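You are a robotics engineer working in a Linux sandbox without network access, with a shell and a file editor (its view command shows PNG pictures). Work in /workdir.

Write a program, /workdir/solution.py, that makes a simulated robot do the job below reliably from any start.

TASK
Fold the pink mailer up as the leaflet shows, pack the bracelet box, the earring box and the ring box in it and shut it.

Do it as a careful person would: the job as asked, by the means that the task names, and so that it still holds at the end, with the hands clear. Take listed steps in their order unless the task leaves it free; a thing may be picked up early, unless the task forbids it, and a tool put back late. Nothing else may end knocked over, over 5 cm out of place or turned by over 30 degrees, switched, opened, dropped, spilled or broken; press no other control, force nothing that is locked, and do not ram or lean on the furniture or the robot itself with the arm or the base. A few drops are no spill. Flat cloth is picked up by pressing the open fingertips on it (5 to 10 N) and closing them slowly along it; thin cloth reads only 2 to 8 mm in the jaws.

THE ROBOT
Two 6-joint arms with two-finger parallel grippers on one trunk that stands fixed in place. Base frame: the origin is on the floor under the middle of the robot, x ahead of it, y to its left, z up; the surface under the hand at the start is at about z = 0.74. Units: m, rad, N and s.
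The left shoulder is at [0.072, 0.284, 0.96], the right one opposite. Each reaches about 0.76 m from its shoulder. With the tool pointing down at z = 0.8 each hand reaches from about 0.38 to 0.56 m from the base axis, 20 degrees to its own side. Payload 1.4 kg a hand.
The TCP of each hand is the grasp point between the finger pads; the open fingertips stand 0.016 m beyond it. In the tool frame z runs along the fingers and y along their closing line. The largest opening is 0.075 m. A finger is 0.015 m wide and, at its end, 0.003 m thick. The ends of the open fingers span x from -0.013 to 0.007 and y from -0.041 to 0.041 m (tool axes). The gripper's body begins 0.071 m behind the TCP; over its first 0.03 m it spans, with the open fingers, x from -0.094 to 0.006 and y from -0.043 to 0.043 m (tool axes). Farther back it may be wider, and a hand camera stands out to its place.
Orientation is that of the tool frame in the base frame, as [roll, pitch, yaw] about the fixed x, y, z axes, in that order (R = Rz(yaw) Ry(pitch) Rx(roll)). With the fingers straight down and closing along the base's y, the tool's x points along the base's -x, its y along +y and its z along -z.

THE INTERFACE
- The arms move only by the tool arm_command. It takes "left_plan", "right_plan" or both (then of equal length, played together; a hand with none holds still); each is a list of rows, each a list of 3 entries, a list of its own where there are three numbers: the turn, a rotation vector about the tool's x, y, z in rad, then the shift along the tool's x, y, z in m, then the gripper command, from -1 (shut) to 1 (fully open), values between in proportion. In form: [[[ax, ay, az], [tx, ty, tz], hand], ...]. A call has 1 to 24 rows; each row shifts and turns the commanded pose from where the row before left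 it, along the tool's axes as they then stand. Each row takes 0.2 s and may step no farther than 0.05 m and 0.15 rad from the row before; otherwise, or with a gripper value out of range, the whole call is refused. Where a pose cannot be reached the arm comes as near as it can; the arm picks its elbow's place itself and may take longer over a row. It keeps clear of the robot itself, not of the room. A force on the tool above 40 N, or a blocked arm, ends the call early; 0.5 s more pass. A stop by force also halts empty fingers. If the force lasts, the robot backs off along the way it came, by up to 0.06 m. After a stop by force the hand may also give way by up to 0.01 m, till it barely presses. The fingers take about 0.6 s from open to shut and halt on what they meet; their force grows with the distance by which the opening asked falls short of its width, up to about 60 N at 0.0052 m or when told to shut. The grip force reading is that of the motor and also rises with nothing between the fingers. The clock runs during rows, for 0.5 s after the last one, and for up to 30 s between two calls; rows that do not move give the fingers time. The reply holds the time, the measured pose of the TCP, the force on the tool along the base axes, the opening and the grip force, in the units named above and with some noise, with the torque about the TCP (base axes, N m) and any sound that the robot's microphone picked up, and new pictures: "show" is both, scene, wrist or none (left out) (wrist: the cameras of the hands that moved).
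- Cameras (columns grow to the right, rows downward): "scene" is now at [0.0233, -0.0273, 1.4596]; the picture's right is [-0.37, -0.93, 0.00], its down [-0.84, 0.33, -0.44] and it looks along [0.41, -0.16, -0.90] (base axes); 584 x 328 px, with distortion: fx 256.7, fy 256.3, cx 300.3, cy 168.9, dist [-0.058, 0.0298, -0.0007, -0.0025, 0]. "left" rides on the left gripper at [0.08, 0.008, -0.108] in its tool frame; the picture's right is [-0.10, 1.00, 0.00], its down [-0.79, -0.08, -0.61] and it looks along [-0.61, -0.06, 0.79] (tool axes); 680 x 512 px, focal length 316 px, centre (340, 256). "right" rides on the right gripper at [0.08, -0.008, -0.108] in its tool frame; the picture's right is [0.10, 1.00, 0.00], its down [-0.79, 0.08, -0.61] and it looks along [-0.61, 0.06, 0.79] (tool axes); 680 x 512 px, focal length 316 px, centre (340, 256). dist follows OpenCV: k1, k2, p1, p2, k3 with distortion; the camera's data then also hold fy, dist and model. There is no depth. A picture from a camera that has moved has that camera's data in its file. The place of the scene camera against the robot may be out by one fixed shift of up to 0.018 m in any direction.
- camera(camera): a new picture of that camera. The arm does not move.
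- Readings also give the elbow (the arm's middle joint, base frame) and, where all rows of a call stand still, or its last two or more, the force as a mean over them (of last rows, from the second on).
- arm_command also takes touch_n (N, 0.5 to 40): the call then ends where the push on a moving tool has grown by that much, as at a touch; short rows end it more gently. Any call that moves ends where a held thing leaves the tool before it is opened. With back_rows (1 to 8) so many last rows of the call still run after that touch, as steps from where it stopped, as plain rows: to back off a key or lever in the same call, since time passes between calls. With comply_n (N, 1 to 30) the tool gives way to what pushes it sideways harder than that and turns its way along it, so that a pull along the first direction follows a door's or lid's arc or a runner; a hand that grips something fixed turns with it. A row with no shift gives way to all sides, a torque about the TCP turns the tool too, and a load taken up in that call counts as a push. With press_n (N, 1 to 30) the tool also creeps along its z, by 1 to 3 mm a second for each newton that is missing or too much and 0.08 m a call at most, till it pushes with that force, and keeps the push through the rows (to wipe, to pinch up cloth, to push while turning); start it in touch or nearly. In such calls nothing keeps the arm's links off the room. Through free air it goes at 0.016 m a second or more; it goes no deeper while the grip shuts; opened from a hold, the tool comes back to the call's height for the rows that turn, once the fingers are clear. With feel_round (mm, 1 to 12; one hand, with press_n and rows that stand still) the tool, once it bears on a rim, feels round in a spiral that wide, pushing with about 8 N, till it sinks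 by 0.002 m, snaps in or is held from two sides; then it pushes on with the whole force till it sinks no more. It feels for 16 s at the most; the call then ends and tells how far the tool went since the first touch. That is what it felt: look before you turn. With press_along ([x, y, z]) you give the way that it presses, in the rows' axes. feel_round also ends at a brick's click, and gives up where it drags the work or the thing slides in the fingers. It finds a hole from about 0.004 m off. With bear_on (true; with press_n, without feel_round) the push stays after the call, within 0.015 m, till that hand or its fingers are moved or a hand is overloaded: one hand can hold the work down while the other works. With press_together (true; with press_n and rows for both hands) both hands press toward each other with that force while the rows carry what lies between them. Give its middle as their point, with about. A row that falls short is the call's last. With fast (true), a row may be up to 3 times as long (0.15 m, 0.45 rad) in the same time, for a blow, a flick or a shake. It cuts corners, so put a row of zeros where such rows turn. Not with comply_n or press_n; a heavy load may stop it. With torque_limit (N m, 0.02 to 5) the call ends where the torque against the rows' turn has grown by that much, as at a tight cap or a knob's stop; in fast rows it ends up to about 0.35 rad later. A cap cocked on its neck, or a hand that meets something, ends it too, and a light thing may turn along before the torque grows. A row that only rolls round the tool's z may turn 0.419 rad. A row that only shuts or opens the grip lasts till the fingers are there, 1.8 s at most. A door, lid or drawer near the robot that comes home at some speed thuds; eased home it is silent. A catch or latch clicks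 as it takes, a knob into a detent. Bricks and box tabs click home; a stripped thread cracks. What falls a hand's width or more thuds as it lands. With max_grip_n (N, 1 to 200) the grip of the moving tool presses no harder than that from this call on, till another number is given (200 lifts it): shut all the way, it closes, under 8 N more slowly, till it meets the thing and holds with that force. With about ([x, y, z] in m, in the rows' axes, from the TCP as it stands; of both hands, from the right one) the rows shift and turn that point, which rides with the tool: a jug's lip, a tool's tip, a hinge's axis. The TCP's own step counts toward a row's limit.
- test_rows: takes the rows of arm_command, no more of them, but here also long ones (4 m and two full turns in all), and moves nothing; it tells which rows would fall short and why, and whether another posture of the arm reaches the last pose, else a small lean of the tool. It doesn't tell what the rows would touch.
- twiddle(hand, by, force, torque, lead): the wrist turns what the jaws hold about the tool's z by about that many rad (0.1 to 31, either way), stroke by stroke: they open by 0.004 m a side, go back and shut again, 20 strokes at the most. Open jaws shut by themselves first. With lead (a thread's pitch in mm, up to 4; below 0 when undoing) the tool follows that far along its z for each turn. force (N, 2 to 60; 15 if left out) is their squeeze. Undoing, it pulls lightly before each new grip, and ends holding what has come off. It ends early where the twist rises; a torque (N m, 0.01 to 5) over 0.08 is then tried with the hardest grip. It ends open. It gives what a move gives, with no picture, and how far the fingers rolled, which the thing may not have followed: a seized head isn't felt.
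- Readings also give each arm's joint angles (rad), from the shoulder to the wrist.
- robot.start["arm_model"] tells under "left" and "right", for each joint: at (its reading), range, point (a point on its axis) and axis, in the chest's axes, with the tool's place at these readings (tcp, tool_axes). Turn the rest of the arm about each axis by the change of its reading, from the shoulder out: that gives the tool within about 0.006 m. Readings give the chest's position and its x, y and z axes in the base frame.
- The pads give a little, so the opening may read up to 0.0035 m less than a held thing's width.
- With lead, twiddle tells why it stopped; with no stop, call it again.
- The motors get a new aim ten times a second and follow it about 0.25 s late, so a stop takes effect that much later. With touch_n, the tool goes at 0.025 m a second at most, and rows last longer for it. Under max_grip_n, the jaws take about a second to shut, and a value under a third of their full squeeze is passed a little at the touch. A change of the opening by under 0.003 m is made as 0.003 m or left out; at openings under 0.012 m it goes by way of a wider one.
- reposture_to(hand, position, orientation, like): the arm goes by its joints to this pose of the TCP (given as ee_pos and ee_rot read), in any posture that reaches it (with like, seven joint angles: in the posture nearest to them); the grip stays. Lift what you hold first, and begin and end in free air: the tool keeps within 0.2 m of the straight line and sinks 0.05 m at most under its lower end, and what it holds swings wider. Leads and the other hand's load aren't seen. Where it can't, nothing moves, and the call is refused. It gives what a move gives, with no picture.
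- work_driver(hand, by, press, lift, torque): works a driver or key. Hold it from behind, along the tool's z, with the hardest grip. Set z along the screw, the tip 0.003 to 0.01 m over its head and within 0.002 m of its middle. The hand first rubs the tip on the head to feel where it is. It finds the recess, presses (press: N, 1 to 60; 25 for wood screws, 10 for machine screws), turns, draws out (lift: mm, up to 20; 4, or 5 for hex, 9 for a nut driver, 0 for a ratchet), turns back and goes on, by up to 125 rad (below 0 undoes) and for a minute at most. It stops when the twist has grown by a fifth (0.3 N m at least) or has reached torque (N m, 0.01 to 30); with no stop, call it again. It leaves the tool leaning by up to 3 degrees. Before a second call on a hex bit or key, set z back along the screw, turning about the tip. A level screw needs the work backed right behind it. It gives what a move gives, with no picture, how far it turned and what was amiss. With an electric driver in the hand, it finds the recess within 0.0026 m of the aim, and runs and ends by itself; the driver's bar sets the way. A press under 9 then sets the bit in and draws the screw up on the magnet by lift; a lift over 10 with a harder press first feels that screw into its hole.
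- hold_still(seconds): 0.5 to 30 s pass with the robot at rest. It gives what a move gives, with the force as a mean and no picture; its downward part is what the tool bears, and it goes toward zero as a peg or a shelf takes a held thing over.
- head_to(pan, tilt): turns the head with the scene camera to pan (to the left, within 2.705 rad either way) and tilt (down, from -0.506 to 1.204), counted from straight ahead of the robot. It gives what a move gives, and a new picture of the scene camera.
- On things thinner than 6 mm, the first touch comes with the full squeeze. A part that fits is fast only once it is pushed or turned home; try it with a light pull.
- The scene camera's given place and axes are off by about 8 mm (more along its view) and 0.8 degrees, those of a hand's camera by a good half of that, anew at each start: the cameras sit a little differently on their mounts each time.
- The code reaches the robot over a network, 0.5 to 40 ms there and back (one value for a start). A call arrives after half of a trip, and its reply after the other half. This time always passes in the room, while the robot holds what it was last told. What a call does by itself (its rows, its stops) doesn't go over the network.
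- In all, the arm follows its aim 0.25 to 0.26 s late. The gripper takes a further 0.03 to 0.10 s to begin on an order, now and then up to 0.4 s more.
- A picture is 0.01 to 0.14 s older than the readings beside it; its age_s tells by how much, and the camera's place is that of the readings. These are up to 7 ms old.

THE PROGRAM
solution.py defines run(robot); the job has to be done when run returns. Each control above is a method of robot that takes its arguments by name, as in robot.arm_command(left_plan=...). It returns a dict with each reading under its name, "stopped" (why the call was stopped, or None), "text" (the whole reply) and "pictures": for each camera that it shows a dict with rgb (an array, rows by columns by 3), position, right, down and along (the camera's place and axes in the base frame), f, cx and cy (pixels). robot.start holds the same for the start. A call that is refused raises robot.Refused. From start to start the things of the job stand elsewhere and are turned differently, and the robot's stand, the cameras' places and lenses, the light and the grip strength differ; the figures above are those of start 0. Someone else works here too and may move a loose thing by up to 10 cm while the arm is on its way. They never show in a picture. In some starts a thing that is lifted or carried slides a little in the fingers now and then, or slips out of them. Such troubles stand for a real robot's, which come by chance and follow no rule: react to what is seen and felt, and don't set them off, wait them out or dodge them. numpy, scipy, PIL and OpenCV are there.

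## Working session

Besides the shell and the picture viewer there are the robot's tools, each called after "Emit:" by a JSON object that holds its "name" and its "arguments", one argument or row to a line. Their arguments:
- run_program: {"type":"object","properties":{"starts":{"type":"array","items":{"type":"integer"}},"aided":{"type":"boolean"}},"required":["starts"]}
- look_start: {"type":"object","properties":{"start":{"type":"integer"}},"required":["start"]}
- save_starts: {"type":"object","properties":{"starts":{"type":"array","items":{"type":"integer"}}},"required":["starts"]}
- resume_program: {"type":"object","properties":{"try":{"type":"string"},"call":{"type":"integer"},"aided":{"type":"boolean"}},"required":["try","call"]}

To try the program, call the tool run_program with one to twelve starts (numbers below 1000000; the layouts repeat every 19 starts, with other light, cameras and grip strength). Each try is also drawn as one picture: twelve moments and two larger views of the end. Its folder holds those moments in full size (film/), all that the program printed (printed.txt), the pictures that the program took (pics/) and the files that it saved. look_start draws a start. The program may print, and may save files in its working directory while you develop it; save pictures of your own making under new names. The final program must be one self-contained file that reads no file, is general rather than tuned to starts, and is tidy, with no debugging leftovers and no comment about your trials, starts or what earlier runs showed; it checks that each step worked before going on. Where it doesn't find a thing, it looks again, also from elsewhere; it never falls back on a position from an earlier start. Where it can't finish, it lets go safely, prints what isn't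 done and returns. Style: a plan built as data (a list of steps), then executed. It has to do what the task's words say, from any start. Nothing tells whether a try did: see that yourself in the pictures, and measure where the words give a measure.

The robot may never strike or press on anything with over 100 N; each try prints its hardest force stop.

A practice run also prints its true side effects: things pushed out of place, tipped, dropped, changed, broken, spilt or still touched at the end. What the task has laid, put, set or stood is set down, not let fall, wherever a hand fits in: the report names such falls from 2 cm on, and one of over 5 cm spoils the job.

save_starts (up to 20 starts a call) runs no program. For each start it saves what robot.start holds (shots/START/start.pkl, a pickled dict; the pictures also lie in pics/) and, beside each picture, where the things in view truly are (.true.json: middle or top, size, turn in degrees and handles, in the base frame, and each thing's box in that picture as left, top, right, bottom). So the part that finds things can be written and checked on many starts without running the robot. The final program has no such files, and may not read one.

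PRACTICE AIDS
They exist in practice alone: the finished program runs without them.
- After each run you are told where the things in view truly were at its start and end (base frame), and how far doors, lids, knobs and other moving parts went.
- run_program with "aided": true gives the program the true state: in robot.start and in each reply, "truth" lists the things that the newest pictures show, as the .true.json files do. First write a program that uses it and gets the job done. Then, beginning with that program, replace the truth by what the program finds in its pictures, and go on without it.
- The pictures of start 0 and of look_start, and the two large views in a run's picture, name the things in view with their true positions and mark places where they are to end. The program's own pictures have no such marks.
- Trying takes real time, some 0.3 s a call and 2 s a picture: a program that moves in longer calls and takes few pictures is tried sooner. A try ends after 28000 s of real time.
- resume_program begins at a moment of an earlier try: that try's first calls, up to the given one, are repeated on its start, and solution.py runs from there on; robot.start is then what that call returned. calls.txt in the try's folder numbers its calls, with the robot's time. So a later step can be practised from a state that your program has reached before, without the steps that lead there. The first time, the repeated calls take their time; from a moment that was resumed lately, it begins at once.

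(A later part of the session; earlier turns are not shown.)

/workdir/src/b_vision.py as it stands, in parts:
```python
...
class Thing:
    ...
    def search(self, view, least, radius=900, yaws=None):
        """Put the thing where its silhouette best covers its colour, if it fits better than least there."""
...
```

Emit:
{"name": "run_program", "arguments": {
  "starts": [6,15,1,4,16,18],
  "aided": true
}}

```text
start 6: the program ran to its end; ended at 475 s after 172 calls; force stops 0; side effects: none; picture: runs/070_start6/film.png
truly, at the start (base frame, m): pink mailer middle [0.369, -0.006, 0.741], turned -73.0 degrees; bracelet box middle [0.476, -0.264, 0.749], turned -158.0 degrees; pink mailer inside top [0.372, -0.005, 0.743], turned -73.0 degrees; earring box middle [0.371, -0.292, 0.749], turned -89.0 degrees; ring box middle [0.453, 0.357, 0.75], turned -104.0 degrees; pink mailer left wall top middle [0.322, 0.144, 0.741], turned to 0.0 degrees (shut 90.0, open 0.0); pink mailer left outer wall middle [0.332, 0.112, 0.741], turned to -0.0 degrees (shut 90.0, open 0.0); pink mailer left inner wall middle [0.312, 0.176, 0.741], turned to 0.0 degrees (shut 90.0, open 0.0); pink mailer left front ear middle [0.253, 0.078, 0.741], turned to -0.0 degrees (shut 90.0, open 0.0); pink mailer left back ear middle [0.416, 0.129, 0.741], turned to 0.0 degrees (shut 90.0, open 0.0); pink mailer right front ear middle [0.321, -0.142, 0.741], turned to -0.0 degrees (shut 90.0, open 0.0); pink mailer right inner wall middle [0.426, -0.189, 0.741], turned to 0.0 degrees (shut 90.0, open 0.0); pink mailer right wall top middle [0.416, -0.157, 0.741], turned to 0.0 degrees (shut 90.0, open 0.0); pink mailer right outer wall middle [0.406, -0.125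, 0.741], turned to -0.0 degrees (shut 90.0, open 0.0); pink mailer front wall middle [0.286, -0.032, 0.741], turned to 0.0 degrees (shut 90.0, open 0.0); pink mailer back wall middle [0.452, 0.019, 0.741], turned to -0.0 degrees (shut 90.0, open 0.0)
truly, at the end (base frame, m): pink mailer middle [0.359, -0.024, 0.741], turned -94.0 degrees; bracelet box middle [0.479, -0.411, 0.749], turned 180.0 degrees; pink mailer inside top [0.363, -0.024, 0.743], turned -94.0 degrees; earring box middle [0.327, -0.365, 0.749], turned -91.0 degrees; ring box middle [0.453, 0.357, 0.75], turned -104.0 degrees; pink mailer right inner wall middle [0.346, -0.213, 0.752], turned to 19.2 degrees (shut 90.0, open 0.0); pink mailer left inner wall middle [0.373, 0.165, 0.75], turned to 17.7 degrees (shut 90.0, open 0.0); pink mailer left wall top middle [0.371, 0.134, 0.742], turned to -0.8 degrees (shut 90.0, open 0.0); pink mailer right wall top middle [0.348, -0.181, 0.742], turned to 0.7 degrees (shut 90.0, open 0.0); pink mailer right outer wall middle [0.35, -0.148, 0.742], turned to 0.1 degrees (shut 90.0, open 0.0); pink mailer left outer wall middle [0.368, 0.1, 0.742], turned to 0.1 degrees (shut 90.0, open 0.0); pink mailer right front ear middle [0.267, -0.132, 0.751], turned to 0.1 degrees (shut 90.0, open 0.0); pink mailer left front ear middle [0.284, 0.097, 0.751], turned to 0.1 degrees (shut 90.0, open 0.0); pink mailer left back ear middle [0.453, 0.085, 0.742], turned to 0.0 degrees (shut 90.0, open 0.0); pink mailer right back ear middle [0.437, -0.145, 0.742], turned to 0.1 degrees (shut 90.0, open 0.0); pink mailer right lid wing middle [0.525, -0.137, 0.753], turned to 31.2 degrees (shut 90.0, open 0.0)
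truly, parts that move: pink mailer left wall top turns from 90 (shut) to 0 (open) degrees: 0 at the start, -1 to 3.5 on the way, -0.8 at the end; pink mailer left outer wall turns from 90 (shut) to 0 (open) degrees: -0 at the start, -0.2 to 2.1 on the way, 0.1 at the end; pink mailer left inner wall turns from 90 (shut) to 0 (open) degrees: 0 at the start, 0 to 46.3 on the way, 17.7 at the end; pink mailer left front ear turns from 90 (shut) to 0 (open) degrees: -0 at the start, -0 to 0.2 on the way, 0.1 at the end; pink mailer left back ear turns from 90 (shut) to 0 (open) degrees: 0 at the start, 0 to 0.1 on the way, 0 at the end; pink mailer right front ear turns from 90 (shut) to 0 (open) degrees: -0 at the start, -0 to 0.1 on the way, 0.1 at the end; pink mailer right inner wall turns from 90 (shut) to 0 (open) degrees: 0 at the start, 0 to 46.8 on the way, 19.2 at the end; pink mailer right wall top turns from 90 (shut) to 0 (open) degrees: 0 at the start, -0.3 to 5.9 on the way, 0.7 at the end
STOPPED could not raise the back wall

start 15: the program ran to its end; ended at 957 s after 347 calls; force stops 1, the hardest at 40 N; side effects: none; picture: runs/070_start15/film.png
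truly, at the start (base frame, m): pink mailer middle [0.319, 0.062, 0.741], turned -74.0 degrees; bracelet box middle [0.452, -0.194, 0.749], turned 165.0 degrees; pink mailer inside top [0.323, 0.063, 0.743], turned -74.0 degrees; earring box middle [0.325, -0.237, 0.749], turned -100.0 degrees; ring box middle [0.396, 0.394, 0.75], turned -91.0 degrees; pink mailer right inner wall middle [0.371, -0.122, 0.741], turned to 0.0 degrees (shut 90.0, open 0.0); pink mailer right wall top middle [0.362, -0.09, 0.741], turned to 0.0 degrees (shut 90.0, open 0.0); pink mailer right front ear middle [0.268, -0.072, 0.741], turned to -0.0 degrees (shut 90.0, open 0.0); pink mailer right outer wall middle [0.353, -0.058, 0.741], turned to -0.0 degrees (shut 90.0, open 0.0); pink mailer left outer wall middle [0.286, 0.181, 0.741], turned to -0.0 degrees (shut 90.0, open 0.0); pink mailer left wall top middle [0.277, 0.214, 0.741], turned to 0.0 degrees (shut 90.0, open 0.0); pink mailer right back ear middle [0.433, -0.026, 0.741], turned to 0.0 degrees (shut 90.0, open 0.0); pink mailer left front ear middle [0.206, 0.149, 0.741], turned to -0.0 degrees (shut 90.0, open 0.0); pink mailer left inner wall middle [0.268, 0.246, 0.741], turned to 0.0 degrees (shut 90.0, open 0.0); pink mailer left back ear middle [0.371, 0.196, 0.741], turned to 0.0 degrees (shut 90.0, open 0.0); pink mailer front wall middle [0.236, 0.039, 0.741], turned to 0.0 degrees (shut 90.0, open 0.0)
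truly, at the end (base frame, m): pink mailer right wall top middle [0.357, -0.108, 0.803], turned to 79.9 degrees (shut 90.0, open 0.0); pink mailer left wall top middle [0.353, 0.072, 0.803], turned to 80.2 degrees (shut 90.0, open 0.0); pink mailer right outer wall middle [0.357, -0.112, 0.772], turned to 89.6 degrees (shut 90.0, open 0.0); pink mailer left outer wall middle [0.353, 0.075, 0.772], turned to 89.6 degrees (shut 90.0, open 0.0); pink mailer right inner wall middle [0.357, -0.104, 0.774], turned to 99.3 degrees (shut 90.0, open 0.0); pink mailer right lid wing middle [0.358, -0.1, 0.778], turned to 91.2 degrees (shut 90.0, open 0.0); pink mailer left inner wall middle [0.353, 0.068, 0.774], turned to 99.0 degrees (shut 90.0, open 0.0); pink mailer left lid wing middle [0.354, 0.064, 0.778], turned to 89.0 degrees (shut 90.0, open 0.0); pink mailer lid middle [0.356, -0.018, 0.8], turned to 91.5 degrees (shut 90.0, open 0.0); pink mailer front wall middle [0.298, -0.019, 0.772], turned to 89.3 degrees (shut 90.0, open 0.0); pink mailer tuck flap middle [0.301, -0.019, 0.771], turned to 88.1 degrees (shut 90.0, open 0.0); pink mailer back wall middle [0.411, -0.017, 0.772], turned to 90.9 degrees (shut 90.0, open 0.0); polishing cloth middle [0.618, -0.425, 0.757], its own corners [[0.526, -0.37, 0.751], [0.524, -0.438, 0.747], [0.695, -0.459, 0.741], [0.71, -0.359, 0.742]], 27% lying open
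truly, parts that move: pink mailer right inner wall turns from 90 (shut) to 0 (open) degrees: 0 at the start, 0 to 132.9 on the way, 99.3 at the end; pink mailer right wall top turns from 90 (shut) to 0 (open) degrees: 0 at the start, -1.3 to 83.3 on the way, 79.9 at the end; pink mailer right front ear turns from 90 (shut) to 0 (open) degrees: -0 at the start, -8.4 to 144 on the way, 89.5 at the end; pink mailer right outer wall turns from 90 (shut) to 0 (open) degrees: -0 at the start, -0.2 to 90.5 on the way, 89.6 at the end; pink mailer left outer wall turns from 90 (shut) to 0 (open) degrees: -0 at the start, -0.1 to 90.5 on the way, 89.6 at the end; pink mailer left wall top turns from 90 (shut) to 0 (open) degrees: 0 at the start, -1.1 to 82 on the way, 80.2 at the end; pink mailer right back ear turns from 90 (shut) to 0 (open) degrees: 0 at the start, -14.4 to 143 on the way, 89.5 at the end; pink mailer left front ear turns from 90 (shut) to 0 (open) degrees: -0 at the start, -8.4 to 143.8 on the way, 89.5 at the end
Trying to raise the back wall: stopped in row 9 (left hand): the force on the tool passed its limit at 40 N (the readings are from after the stop); the commanded pose is now the measured one
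done

start 1: the program ran to its end; ended at 503 s after 181 calls; force stops 0; side effects: none; picture: runs/070_start1/film.png
truly, at the start (base frame, m): pink mailer middle [0.341, -0.065, 0.741], turned -111.0 degrees; bracelet box middle [0.416, -0.369, 0.749], turned -91.0 degrees; pink mailer inside top [0.345, -0.066, 0.743], turned -111.0 degrees; earring box middle [0.335, -0.333, 0.749], turned -118.0 degrees; ring box middle [0.391, 0.274, 0.75], turned -70.0 degrees; pink mailer left front ear middle [0.301, 0.073, 0.741], turned to -0.0 degrees (shut 90.0, open 0.0); pink mailer front wall middle [0.26, -0.034, 0.741], turned to 0.0 degrees (shut 90.0, open 0.0); pink mailer left outer wall middle [0.384, 0.051, 0.741], turned to -0.0 degrees (shut 90.0, open 0.0); pink mailer left wall top middle [0.396, 0.083, 0.741], turned to 0.0 degrees (shut 90.0, open 0.0); pink mailer left inner wall middle [0.408, 0.114, 0.741], turned to 0.0 degrees (shut 90.0, open 0.0); pink mailer left back ear middle [0.461, 0.013, 0.741], turned to 0.0 degrees (shut 90.0, open 0.0); pink mailer right front ear middle [0.22, -0.142, 0.741], turned to -0.0 degrees (shut 90.0, open 0.0); pink mailer right inner wall middle [0.274, -0.244, 0.741], turned to 0.0 degrees (shut 90.0, open 0.0); pink mailer right wall top middle [0.285, -0.212, 0.741], turned to 0.0 degrees (shut 90.0, open 0.0); pink mailer back wall middle [0.423, -0.095, 0.741], turned to -0.0 degrees (shut 90.0, open 0.0); pink mailer right outer wall middle [0.297, -0.181, 0.741], turned to -0.0 degrees (shut 90.0, open 0.0)
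truly, at the end (base frame, m): pink mailer middle [0.335, -0.034, 0.742], turned -99.0 degrees; bracelet box middle [0.421, -0.411, 0.749], turned -1.0 degrees; pink mailer inside top [0.339, -0.035, 0.743], turned -99.0 degrees; earring box middle [0.312, -0.367, 0.749], turned -90.0 degrees; ring box middle [0.391, 0.274, 0.75], turned -70.0 degrees; pink mailer left inner wall middle [0.366, 0.153, 0.753], turned to 19.0 degrees (shut 90.0, open 0.0); pink mailer right inner wall middle [0.304, -0.222, 0.75], turned to 17.0 degrees (shut 90.0, open 0.0); pink mailer left wall top middle [0.36, 0.122, 0.742], turned to 1.1 degrees (shut 90.0, open 0.0); pink mailer right wall top middle [0.309, -0.19, 0.742], turned to -0.8 degrees (shut 90.0, open 0.0); pink mailer left outer wall middle [0.355, 0.088, 0.742], turned to 0.4 degrees (shut 90.0, open 0.0); pink mailer right outer wall middle [0.314, -0.156, 0.742], turned to 0.1 degrees (shut 90.0, open 0.0); pink mailer right front ear middle [0.233, -0.134, 0.751], turned to 0.1 degrees (shut 90.0, open 0.0); pink mailer left front ear middle [0.271, 0.093, 0.751], turned to 0.1 degrees (shut 90.0, open 0.0); pink mailer left back ear middle [0.438, 0.065, 0.742], turned to 0.0 degrees (shut 90.0, open 0.0); pink mailer right back ear middle [0.4, -0.162, 0.742], turned to 0.3 degrees (shut 90.0, open 0.0); pink mailer left lid wing middle [0.522, 0.041, 0.742], turned to 1.1 degrees (shut 90.0, open 0.0)
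truly, parts that move: pink mailer left front ear turns from 90 (shut) to 0 (open) degrees: -0 at the start, -0 to 0.1 on the way, 0.1 at the end; pink mailer front wall turns from 90 (shut) to 0 (open) degrees: 0 at the start, 0 to 55.9 on the way, 19.2 at the end; pink mailer left outer wall turns from 90 (shut) to 0 (open) degrees: -0 at the start, -0.2 to 4.1 on the way, 0.4 at the end; pink mailer left wall top turns from 90 (shut) to 0 (open) degrees: 0 at the start, -1 to 6.4 on the way, 1.1 at the end; pink mailer left inner wall turns from 90 (shut) to 0 (open) degrees: 0 at the start, -0.1 to 45.7 on the way, 19 at the end; pink mailer left back ear turns from 90 (shut) to 0 (open) degrees: 0 at the start, 0 to 0.1 on the way, 0 at the end; pink mailer right front ear turns from 90 (shut) to 0 (open) degrees: -0 at the start, -0 to 0.1 on the way, 0.1 at the end; pink mailer right inner wall turns from 90 (shut) to 0 (open) degrees: 0 at the start, 0 to 45.7 on the way, 17 at the end
STOPPED could not raise the back wall

start 4: the program ran to its end; ended at 967 s after 356 calls; force stops 1, the hardest at 42 N; side effects: none; picture: runs/070_start4/film.png
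truly, at the start (base frame, m): pink mailer middle [0.443, -0.067, 0.741], turned -105.0 degrees; bracelet box middle [0.508, -0.348, 0.749], turned 109.0 degrees; pink mailer inside top [0.447, -0.068, 0.743], turned -105.0 degrees; earring box middle [0.366, -0.33, 0.749], turned -84.0 degrees; ring box middle [0.452, 0.31, 0.75], turned -118.0 degrees; pink mailer right front ear middle [0.33, -0.155, 0.741], turned to -0.0 degrees (shut 90.0, open 0.0); pink mailer right wall top middle [0.402, -0.219, 0.741], turned to 0.0 degrees (shut 90.0, open 0.0); pink mailer right outer wall middle [0.411, -0.187, 0.741], turned to -0.0 degrees (shut 90.0, open 0.0); pink mailer right inner wall middle [0.393, -0.251, 0.741], turned to 0.0 degrees (shut 90.0, open 0.0); pink mailer front wall middle [0.36, -0.044, 0.741], turned to 0.0 degrees (shut 90.0, open 0.0); pink mailer left front ear middle [0.391, 0.066, 0.741], turned to -0.0 degrees (shut 90.0, open 0.0); pink mailer right back ear middle [0.496, -0.2, 0.741], turned to 0.0 degrees (shut 90.0, open 0.0); pink mailer left outer wall middle [0.476, 0.053, 0.741], turned to -0.0 degrees (shut 90.0, open 0.0); pink mailer back wall middle [0.528, -0.09, 0.741], turned to -0.0 degrees (shut 90.0, open 0.0); pink mailer left wall top middle [0.485, 0.085, 0.741], turned to 0.0 degrees (shut 90.0, open 0.0); pink mailer right lid wing middle [0.583, -0.214, 0.741], turned to 0.0 degrees (shut 90.0, open 0.0)
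truly, at the end (base frame, m): pink mailer middle [0.448, -0.269, 0.741], turned 16.0 degrees; bracelet box middle [0.487, -0.418, 0.749], turned 179.0 degrees; pink mailer inside top [0.447, -0.265, 0.743], turned 16.0 degrees; earring box middle [0.353, -0.416, 0.749], turned -90.0 degrees; ring box middle [0.446, 0.389, 0.75], turned -90.0 degrees; pink mailer front wall middle [0.465, -0.329, 0.771], turned to 78.1 degrees (shut 90.0, open 0.0); pink mailer lid middle [0.414, -0.154, 0.833], turned to -33.5 degrees (shut 90.0, open 0.0); pink mailer back wall middle [0.429, -0.205, 0.771], turned to 71.1 degrees (shut 90.0, open 0.0); pink mailer left front ear middle [0.37, -0.331, 0.775], turned to 85.3 degrees (shut 90.0, open 0.0); pink mailer right inner wall middle [0.556, -0.237, 0.805], turned to 70.2 degrees (shut 90.0, open 0.0); pink mailer left back ear middle [0.347, -0.254, 0.777], turned to 83.4 degrees (shut 90.0, open 0.0); pink mailer right front ear middle [0.547, -0.28, 0.775], turned to 85.1 degrees (shut 90.0, open 0.0); pink mailer right back ear middle [0.525, -0.202, 0.777], turned to 83.6 degrees (shut 90.0, open 0.0); pink mailer left lid wing middle [0.314, -0.182, 0.833], turned to -1.8 degrees (shut 90.0, open 0.0); pink mailer right lid wing middle [0.515, -0.128, 0.838], turned to 16.5 degrees (shut 90.0, open 0.0); pink mailer right outer wall middle [0.559, -0.237, 0.762], turned to 43.0 degrees (shut 90.0, open 0.0)
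truly, parts that move: pink mailer right front ear turns from 90 (shut) to 0 (open) degrees: -0 at the start, -7 to 143.9 on the way, 85.1 at the end; pink mailer right wall top turns from 90 (shut) to 0 (open) degrees: 0 at the start, -1.2 to 69 on the way, 36.7 at the end; pink mailer right outer wall turns from 90 (shut) to 0 (open) degrees: -0 at the start, -0.3 to 92.5 on the way, 43 at the end; pink mailer right inner wall turns from 90 (shut) to 0 (open) degrees: 0 at the start, 0 to 123.1 on the way, 70.2 at the end; pink mailer front wall turns from 90 (shut) to 0 (open) degrees: 0 at the start, -0.2 to 138.3 on the way, 78.1 at the end; pink mailer left front ear turns from 90 (shut) to 0 (open) degrees: -0 at the start, -7 to 143.7 on the way, 85.3 at the end; pink mailer right back ear turns from 90 (shut) to 0 (open) degrees: 0 at the start, -18.9 to 141.4 on the way, 83.6 at the end; pink mailer left outer wall turns from 90 (shut) to 0 (open) degrees: -0 at the start, -6.3 to 3.8 on the way, 0.1 at the end
Trying to lift an edge to pull by: stopped in row 1 (left hand): the force on the tool passed its limit at 42 N (the readings are from after the stop); the commanded pose is now the measured one
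Trying to slide the mailer into place: a hand fell short of its way
Trying to slide the mailer into place: a hand fell short of its way
Trying to slide the mailer into place: a hand fell short of its way
Trying to slide the mailer into place: the right hand cannot reach
STOPPED could not slide the mailer into place

start 16: the program ran to its end; ended at 428 s after 149 calls; force stops 1, the hardest at 40 N; side effects: none; picture: runs/070_start16/film.png
truly, at the start (base frame, m): pink mailer middle [0.258, -0.134, 0.741], turned -76.0 degrees; bracelet box middle [0.372, -0.459, 0.749], turned -59.0 degrees; pink mailer inside top [0.262, -0.133, 0.743], turned -76.0 degrees; earring box middle [0.288, -0.442, 0.749], turned -82.0 degrees; ring box middle [0.331, 0.2, 0.75], turned -93.0 degrees; pink mailer left outer wall middle [0.229, -0.014, 0.741], turned to -0.0 degrees (shut 90.0, open 0.0); pink mailer left back ear middle [0.314, -0.002, 0.741], turned to 0.0 degrees (shut 90.0, open 0.0); pink mailer left wall top middle [0.221, 0.019, 0.741], turned to 0.0 degrees (shut 90.0, open 0.0); pink mailer left inner wall middle [0.213, 0.051, 0.741], turned to 0.0 degrees (shut 90.0, open 0.0); pink mailer back wall middle [0.343, -0.113, 0.741], turned to -0.0 degrees (shut 90.0, open 0.0); pink mailer left lid wing middle [0.401, 0.009, 0.741], turned to 0.0 degrees (shut 90.0, open 0.0); pink mailer front wall middle [0.174, -0.155, 0.741], turned to 0.0 degrees (shut 90.0, open 0.0); pink mailer lid middle [0.426, -0.093, 0.741], turned to -0.0 degrees (shut 90.0, open 0.0); pink mailer right inner wall middle [0.304, -0.32, 0.741], turned to 0.0 degrees (shut 90.0, open 0.0); pink mailer right wall top middle [0.296, -0.288, 0.741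], turned to 0.0 degrees (shut 90.0, open 0.0); pink mailer right outer wall middle [0.288, -0.255, 0.741], turned to -0.0 degrees (shut 90.0, open 0.0)
truly, at the end (base frame, m): pink mailer middle [0.323, -0.033, 0.742], turned -96.0 degrees; bracelet box middle [0.372, -0.459, 0.749], turned -59.0 degrees; pink mailer inside top [0.327, -0.033, 0.743], turned -96.0 degrees; earring box middle [0.288, -0.442, 0.749], turned -82.0 degrees; ring box middle [0.291, 0.277, 0.75], turned 0.0 degrees; pink mailer right inner wall middle [0.303, -0.221, 0.752], turned to 19.9 degrees (shut 90.0, open 0.0); pink mailer left inner wall middle [0.343, 0.156, 0.751], turned to 18.5 degrees (shut 90.0, open 0.0); pink mailer right wall top middle [0.306, -0.19, 0.742], turned to 0.8 degrees (shut 90.0, open 0.0); pink mailer left wall top middle [0.34, 0.124, 0.742], turned to -0.7 degrees (shut 90.0, open 0.0); pink mailer right outer wall middle [0.31, -0.156, 0.742], turned to 0.0 degrees (shut 90.0, open 0.0); pink mailer left outer wall middle [0.336, 0.091, 0.742], turned to 0.1 degrees (shut 90.0, open 0.0); pink mailer right front ear middle [0.227, -0.138, 0.752], turned to 0.1 degrees (shut 90.0, open 0.0); pink mailer left front ear middle [0.251, 0.091, 0.752], turned to 0.1 degrees (shut 90.0, open 0.0); pink mailer left back ear middle [0.42, 0.073, 0.743], turned to 0.0 degrees (shut 90.0, open 0.0); pink mailer right back ear middle [0.396, -0.156, 0.743], turned to 0.2 degrees (shut 90.0, open 0.0); pink mailer right lid wing middle [0.483, -0.152, 0.758], turned to 28.0 degrees (shut 90.0, open 0.0)
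truly, parts that move: pink mailer left outer wall turns from 90 (shut) to 0 (open) degrees: -0 at the start, -0.1 to 2.5 on the way, 0.1 at the end; pink mailer left back ear turns from 90 (shut) to 0 (open) degrees: 0 at the start, 0 to 0.1 on the way, 0 at the end; pink mailer left wall top turns from 90 (shut) to 0 (open) degrees: 0 at the start, -0.8 to 1.6 on the way, -0.7 at the end; pink mailer left inner wall turns from 90 (shut) to 0 (open) degrees: 0 at the start, 0 to 46.3 on the way, 18.5 at the end; pink mailer back wall turns from 90 (shut) to 0 (open) degrees: -0 at the start, -0.1 to 10.3 on the way, 3.9 at the end; pink mailer left lid wing turns from 90 (shut) to 0 (open) degrees: 0 at the start, 0 to 0.6 on the way, 0.6 at the end; pink mailer front wall turns from 90 (shut) to 0 (open) degrees: 0 at the start, 0 to 54.9 on the way, 18.7 at the end; pink mailer lid turns from 90 (shut) to 0 (open) degrees: -0 at the start, -2 to 3.8 on the way, -2 at the end
Trying to raise the back wall: stopped in row 9 (left hand): the force on the tool passed its limit at 40 N (the readings are from after the stop); the commanded pose is now the measured one
STOPPED could not raise the back wall

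start 18: the program ran to its end; ended at 148 s after 60 calls; force stops 0; side effects: none; picture: runs/070_start18/film.png
truly, at the start (base frame, m): pink mailer middle [0.38, -0.184, 0.741], turned -123.0 degrees; bracelet box middle [0.513, -0.459, 0.749], turned -175.0 degrees; pink mailer inside top [0.384, -0.186, 0.743], turned -123.0 degrees; earring box middle [0.368, -0.421, 0.749], turned -77.0 degrees; ring box middle [0.467, 0.189, 0.75], turned -67.0 degrees; pink mailer left front ear middle [0.37, -0.041, 0.741], turned to -0.0 degrees (shut 90.0, open 0.0); pink mailer right wall top middle [0.296, -0.317, 0.741], turned to 0.0 degrees (shut 90.0, open 0.0); pink mailer front wall middle [0.307, -0.137, 0.741], turned to 0.0 degrees (shut 90.0, open 0.0); pink mailer right outer wall middle [0.314, -0.288, 0.741], turned to -0.0 degrees (shut 90.0, open 0.0); pink mailer right inner wall middle [0.278, -0.345, 0.741], turned to 0.0 degrees (shut 90.0, open 0.0); pink mailer right back ear middle [0.391, -0.327, 0.741], turned to 0.0 degrees (shut 90.0, open 0.0); pink mailer right front ear middle [0.246, -0.235, 0.741], turned to -0.0 degrees (shut 90.0, open 0.0); pink mailer left outer wall middle [0.447, -0.079, 0.741], turned to -0.0 degrees (shut 90.0, open 0.0); pink mailer left wall top middle [0.465, -0.051, 0.741], turned to 0.0 degrees (shut 90.0, open 0.0); pink mailer back wall middle [0.454, -0.231, 0.741], turned to -0.0 degrees (shut 90.0, open 0.0); pink mailer right lid wing middle [0.47, -0.365, 0.741], turned to 0.0 degrees (shut 90.0, open 0.0)
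truly, at the end (base frame, m): pink mailer middle [0.373, -0.182, 0.742], turned -120.0 degrees; bracelet box middle [0.513, -0.459, 0.749], turned -175.0 degrees; pink mailer inside top [0.377, -0.184, 0.743], turned -120.0 degrees; earring box middle [0.368, -0.421, 0.749], turned -77.0 degrees; ring box middle [0.467, 0.189, 0.75], turned -67.0 degrees; pink mailer right outer wall middle [0.312, -0.29, 0.742], turned to 0.1 degrees (shut 90.0, open 0.0); pink mailer right wall top middle [0.295, -0.319, 0.742], turned to -0.9 degrees (shut 90.0, open 0.0); pink mailer right inner wall middle [0.279, -0.347, 0.749], turned to 14.9 degrees (shut 90.0, open 0.0); pink mailer right front ear middle [0.242, -0.24, 0.742], turned to 0.0 degrees (shut 90.0, open 0.0); pink mailer right back ear middle [0.391, -0.324, 0.742], turned to 0.0 degrees (shut 90.0, open 0.0); pink mailer front wall middle [0.298, -0.139, 0.742], turned to 0.0 degrees (shut 90.0, open 0.0); pink mailer back wall middle [0.449, -0.225, 0.742], turned to -0.0 degrees (shut 90.0, open 0.0); pink mailer right lid wing middle [0.472, -0.359, 0.742], turned to 0.0 degrees (shut 90.0, open 0.0); pink mailer left inner wall middle [0.468, -0.016, 0.742], turned to -0.5 degrees (shut 90.0, open 0.0); pink mailer lid middle [0.523, -0.268, 0.742], turned to 0.0 degrees (shut 90.0, open 0.0); pink mailer left front ear middle [0.356, -0.04, 0.742], turned to 0.0 degrees (shut 90.0, open 0.0)
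truly, parts that move: pink mailer left front ear turns from 90 (shut) to 0 (open) degrees: -0 at the start, -0 to -0 on the way, 0 at the end; pink mailer right wall top turns from 90 (shut) to 0 (open) degrees: 0 at the start, -1 to 7.6 on the way, -0.9 at the end; pink mailer front wall turns from 90 (shut) to 0 (open) degrees: 0 at the start, 0 to 0 on the way, 0 at the end; pink mailer right outer wall turns from 90 (shut) to 0 (open) degrees: -0 at the start, -0.2 to 0.1 on the way, 0.1 at the end; pink mailer right inner wall turns from 90 (shut) to 0 (open) degrees: 0 at the start, 0 to 14.9 on the way, 14.9 at the end; pink mailer right back ear turns from 90 (shut) to 0 (open) degrees: 0 at the start, 0 to 0 on the way, 0 at the end; pink mailer right front ear turns from 90 (shut) to 0 (open) degrees: -0 at the start, -0 to -0 on the way, 0 at the end; pink mailer left outer wall turns from 90 (shut) to 0 (open) degrees: -0 at the start, -0.2 to -0 on the way, -0.2 at the end
Trying to lift an edge to pull by: the left hand cannot reach
Trying to lift an edge to pull by: the left hand cannot reach
Trying to lift an edge to pull by: the left hand cannot reach
While letting go: the left hand cannot reach
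While letting go: the left hand cannot reach
STOPPED could not lift an edge to pull by
```

```bash
cd /workdir; cat > dev/sv.sh <<'EOF'
#!/bin/bash
# sv.sh run : steps of a run, one line each
for f in /workdir/runs/$1*/dev.txt; do echo "== $f"; python3 - $f "${2:-0}" "${3:-9999}" <<'PY'
import sys,re
out=[];prev=set()
for l in open(sys.argv[1]):
    l=l.rstrip()
    if re.match(r' *\d+s #',l): out.append(re.sub(r'the |edge of |into place|\(try 0\)|out of |wall|mailer ','',l.strip()))
    elif l.startswith('   survey'):
        m=re.search(r'M (\S+) err \[(.*?)\](.*)',l)
        if not m: out[-1]+=l;continue
        t=set(m[3].split())-{'|'};k=lambda s:re.match(r'(\w+=)?(-?\d+)?',s)
        new=[x for x in sorted(t) if not any(k(x)[1] and k(x)[1]==k(y)[1] and abs(int(k(x)[2])-int(k(y)[2]))<4 for y in prev)];prev=t
        out[-1]+=' > %s %s%s'%(m[1],' '.join(new),' err '+m[2] if max(abs(float(x)) for x in m[2].split())>2.5 else '')
    elif re.search('TROUBLE|STOPPED|FAILED|^end|Error|OFF',l): out[-1]+=' !'+l.strip()[:70]
print('\n'.join(o for o in out if int(sys.argv[2])<=int(re.search(r'#(\d+)',o)[1])<=int(sys.argv[3])))
PY
done
EOF
chmod +x dev/sv.sh; dev/sv.sh 070_start15; grep -A8 "raise the back wall (try 0)" runs/070_start6/dev.txt runs/070_start16/dev.txt -h | cut -c1-130
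```

```text
== /workdir/runs/070_start15/dev.txt
0s #0 [0] find and boxes  > 319,62,16 
57s #20 [1] move boxes way  > 319,62,16 
105s #45 [1] lift an edge to pull by  > 314,53,18 Ri=13
134s #58 [1] lift an edge to pull by (try 1) > 312,51,19 Ri=22
163s #71 [1] slide   > 306,-22,-10 
194s #82 [1] lift left inner   > 302,-19,-11 Li=15
220s #94 [3] lift right wing  > 302,-20,-10 Rw=19
249s #106 [3] crease front   > 303,-21,-10 f=17
282s #117 [4] raise back   !TROUBLE stopped in row 9 (left hand): the force on the tool passed its > 304,-22,-10 
304s #126 [4] raise back  (try 1) > 317,-22,-3 b=80 lid=-14
352s #139 [5] slide   > 399,-1,0 Li=19
383s #150 [5] raise front   > 410,-7,6 b=75 f=84
418s #160 [6] fold right back ear in  > 410,-7,6 Rbe=85
456s #171 [7] fold right front ear in  > 410,-7,6 Rfe=86
496s #182 [8] fold left back ear in  > 410,-7,6 Lbe=85
534s #193 [9] fold left front ear in  > 410,-7,6 Lfe=85
573s #204 [10] roll right side  over and latch it  > 411,-8,7 Rbe=90 Rfe=90 Ri=97 Ro=90 Rt=82 Rw=15 b=86
652s #243 [11] roll left side  over and latch it  > 409,-7,7 Lbe=90 Li=98 Lo=90 Lt=81
710s #267 [12] slide   > 361,-21,0 Lfe=90
728s #271 [12] pack bracelet box  > 361,-20,0 
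756s #284 [13] pack earring box  > 362,-20,0 
786s #297 [14] pack ring box  > 362,-20,0 Rfe=90
816s #310 [15] fold right wing  > 359,-18,0 Lbe=90 Rw=91
849s #319 [16] fold tuck flap  > 353,-17,-1 Rbe=90 f=89 tuck=64
874s #325 [17] fold left wing and shut lid    survey 6s M 365,-21,1 Lbe=90 Lfe=90 Li=100 Lo=90 Lt=80 Lw=68 Rbe=90 Rfe=90 Ri=100 Ro=90 Rt=80 Rw=68 b=91 f=92 lid=91 tuck=85 !end 957s
 287s #120 [4] raise the back wall (try 0)
    121 294s pinned  l(-18,18,4) F(-1,3,11) w0   :: 339,-16,-10 
    122 296s pinned  l(-16,18,3) F(-7,6,24) w0   :: 341,-18,-9 
    123 300s reach_under_wing  r(181,-107,4) F(2,-2,0) w0   :: 342,-18,-9 Rw=31
    124 302s reach_under_wing  r(183,-98,30) F(-1,-2,0) w0   :: 345,-18,-8 Rw=34 b=8
    125 305s raise_back_wall  r(138,-94,97) F(4,-1,-4) w0   :: 345,-18,-7 Rw=30
    126 307s raise_back_wall  r(178,-63,39) F(0,-2,2) w0   :: 345,-18,-7 Rw=30
    127 312s raise_back_wall  r(0,-63,46) F(2,0,-2) w0   :: 346,-18,-7 
    128 322s raise_back_wall hold   :: 346,-19,-7 
--
 262s #101 [4] raise the back wall (try 0)
    102 269s pinned  l(-17,19,5) F(-5,5,19) w0   :: 308,-26,-9 
    103 271s pinned  l(-16,19,5) F(-8,6,21) w0   :: 309,-27,-9 
    104 275s reach_under_wing  r(182,-108,1) F(2,-1,0) w0   :: 310,-27,-9 Rw=27
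    105 277s reach_under_wing  r(181,-98,28) F(2,-2,-1) w0   :: 312,-27,-7 Rw=34 b=7
    106 279s raise_back_wall  r(139,-97,92) F(4,-1,-2) w0   :: 312,-27,-7 Rw=29
    107 281s raise_back_wall  r(176,-62,37) F(0,-2,2) w0   :: 313,-27,-7 Rw=28
    108 287s raise_back_wall  r(0,-65,46) F(1,-3,2) w0   :: 313,-27,-7 
    109 296s raise_back_wall hold   :: 313,-27,-7 
```

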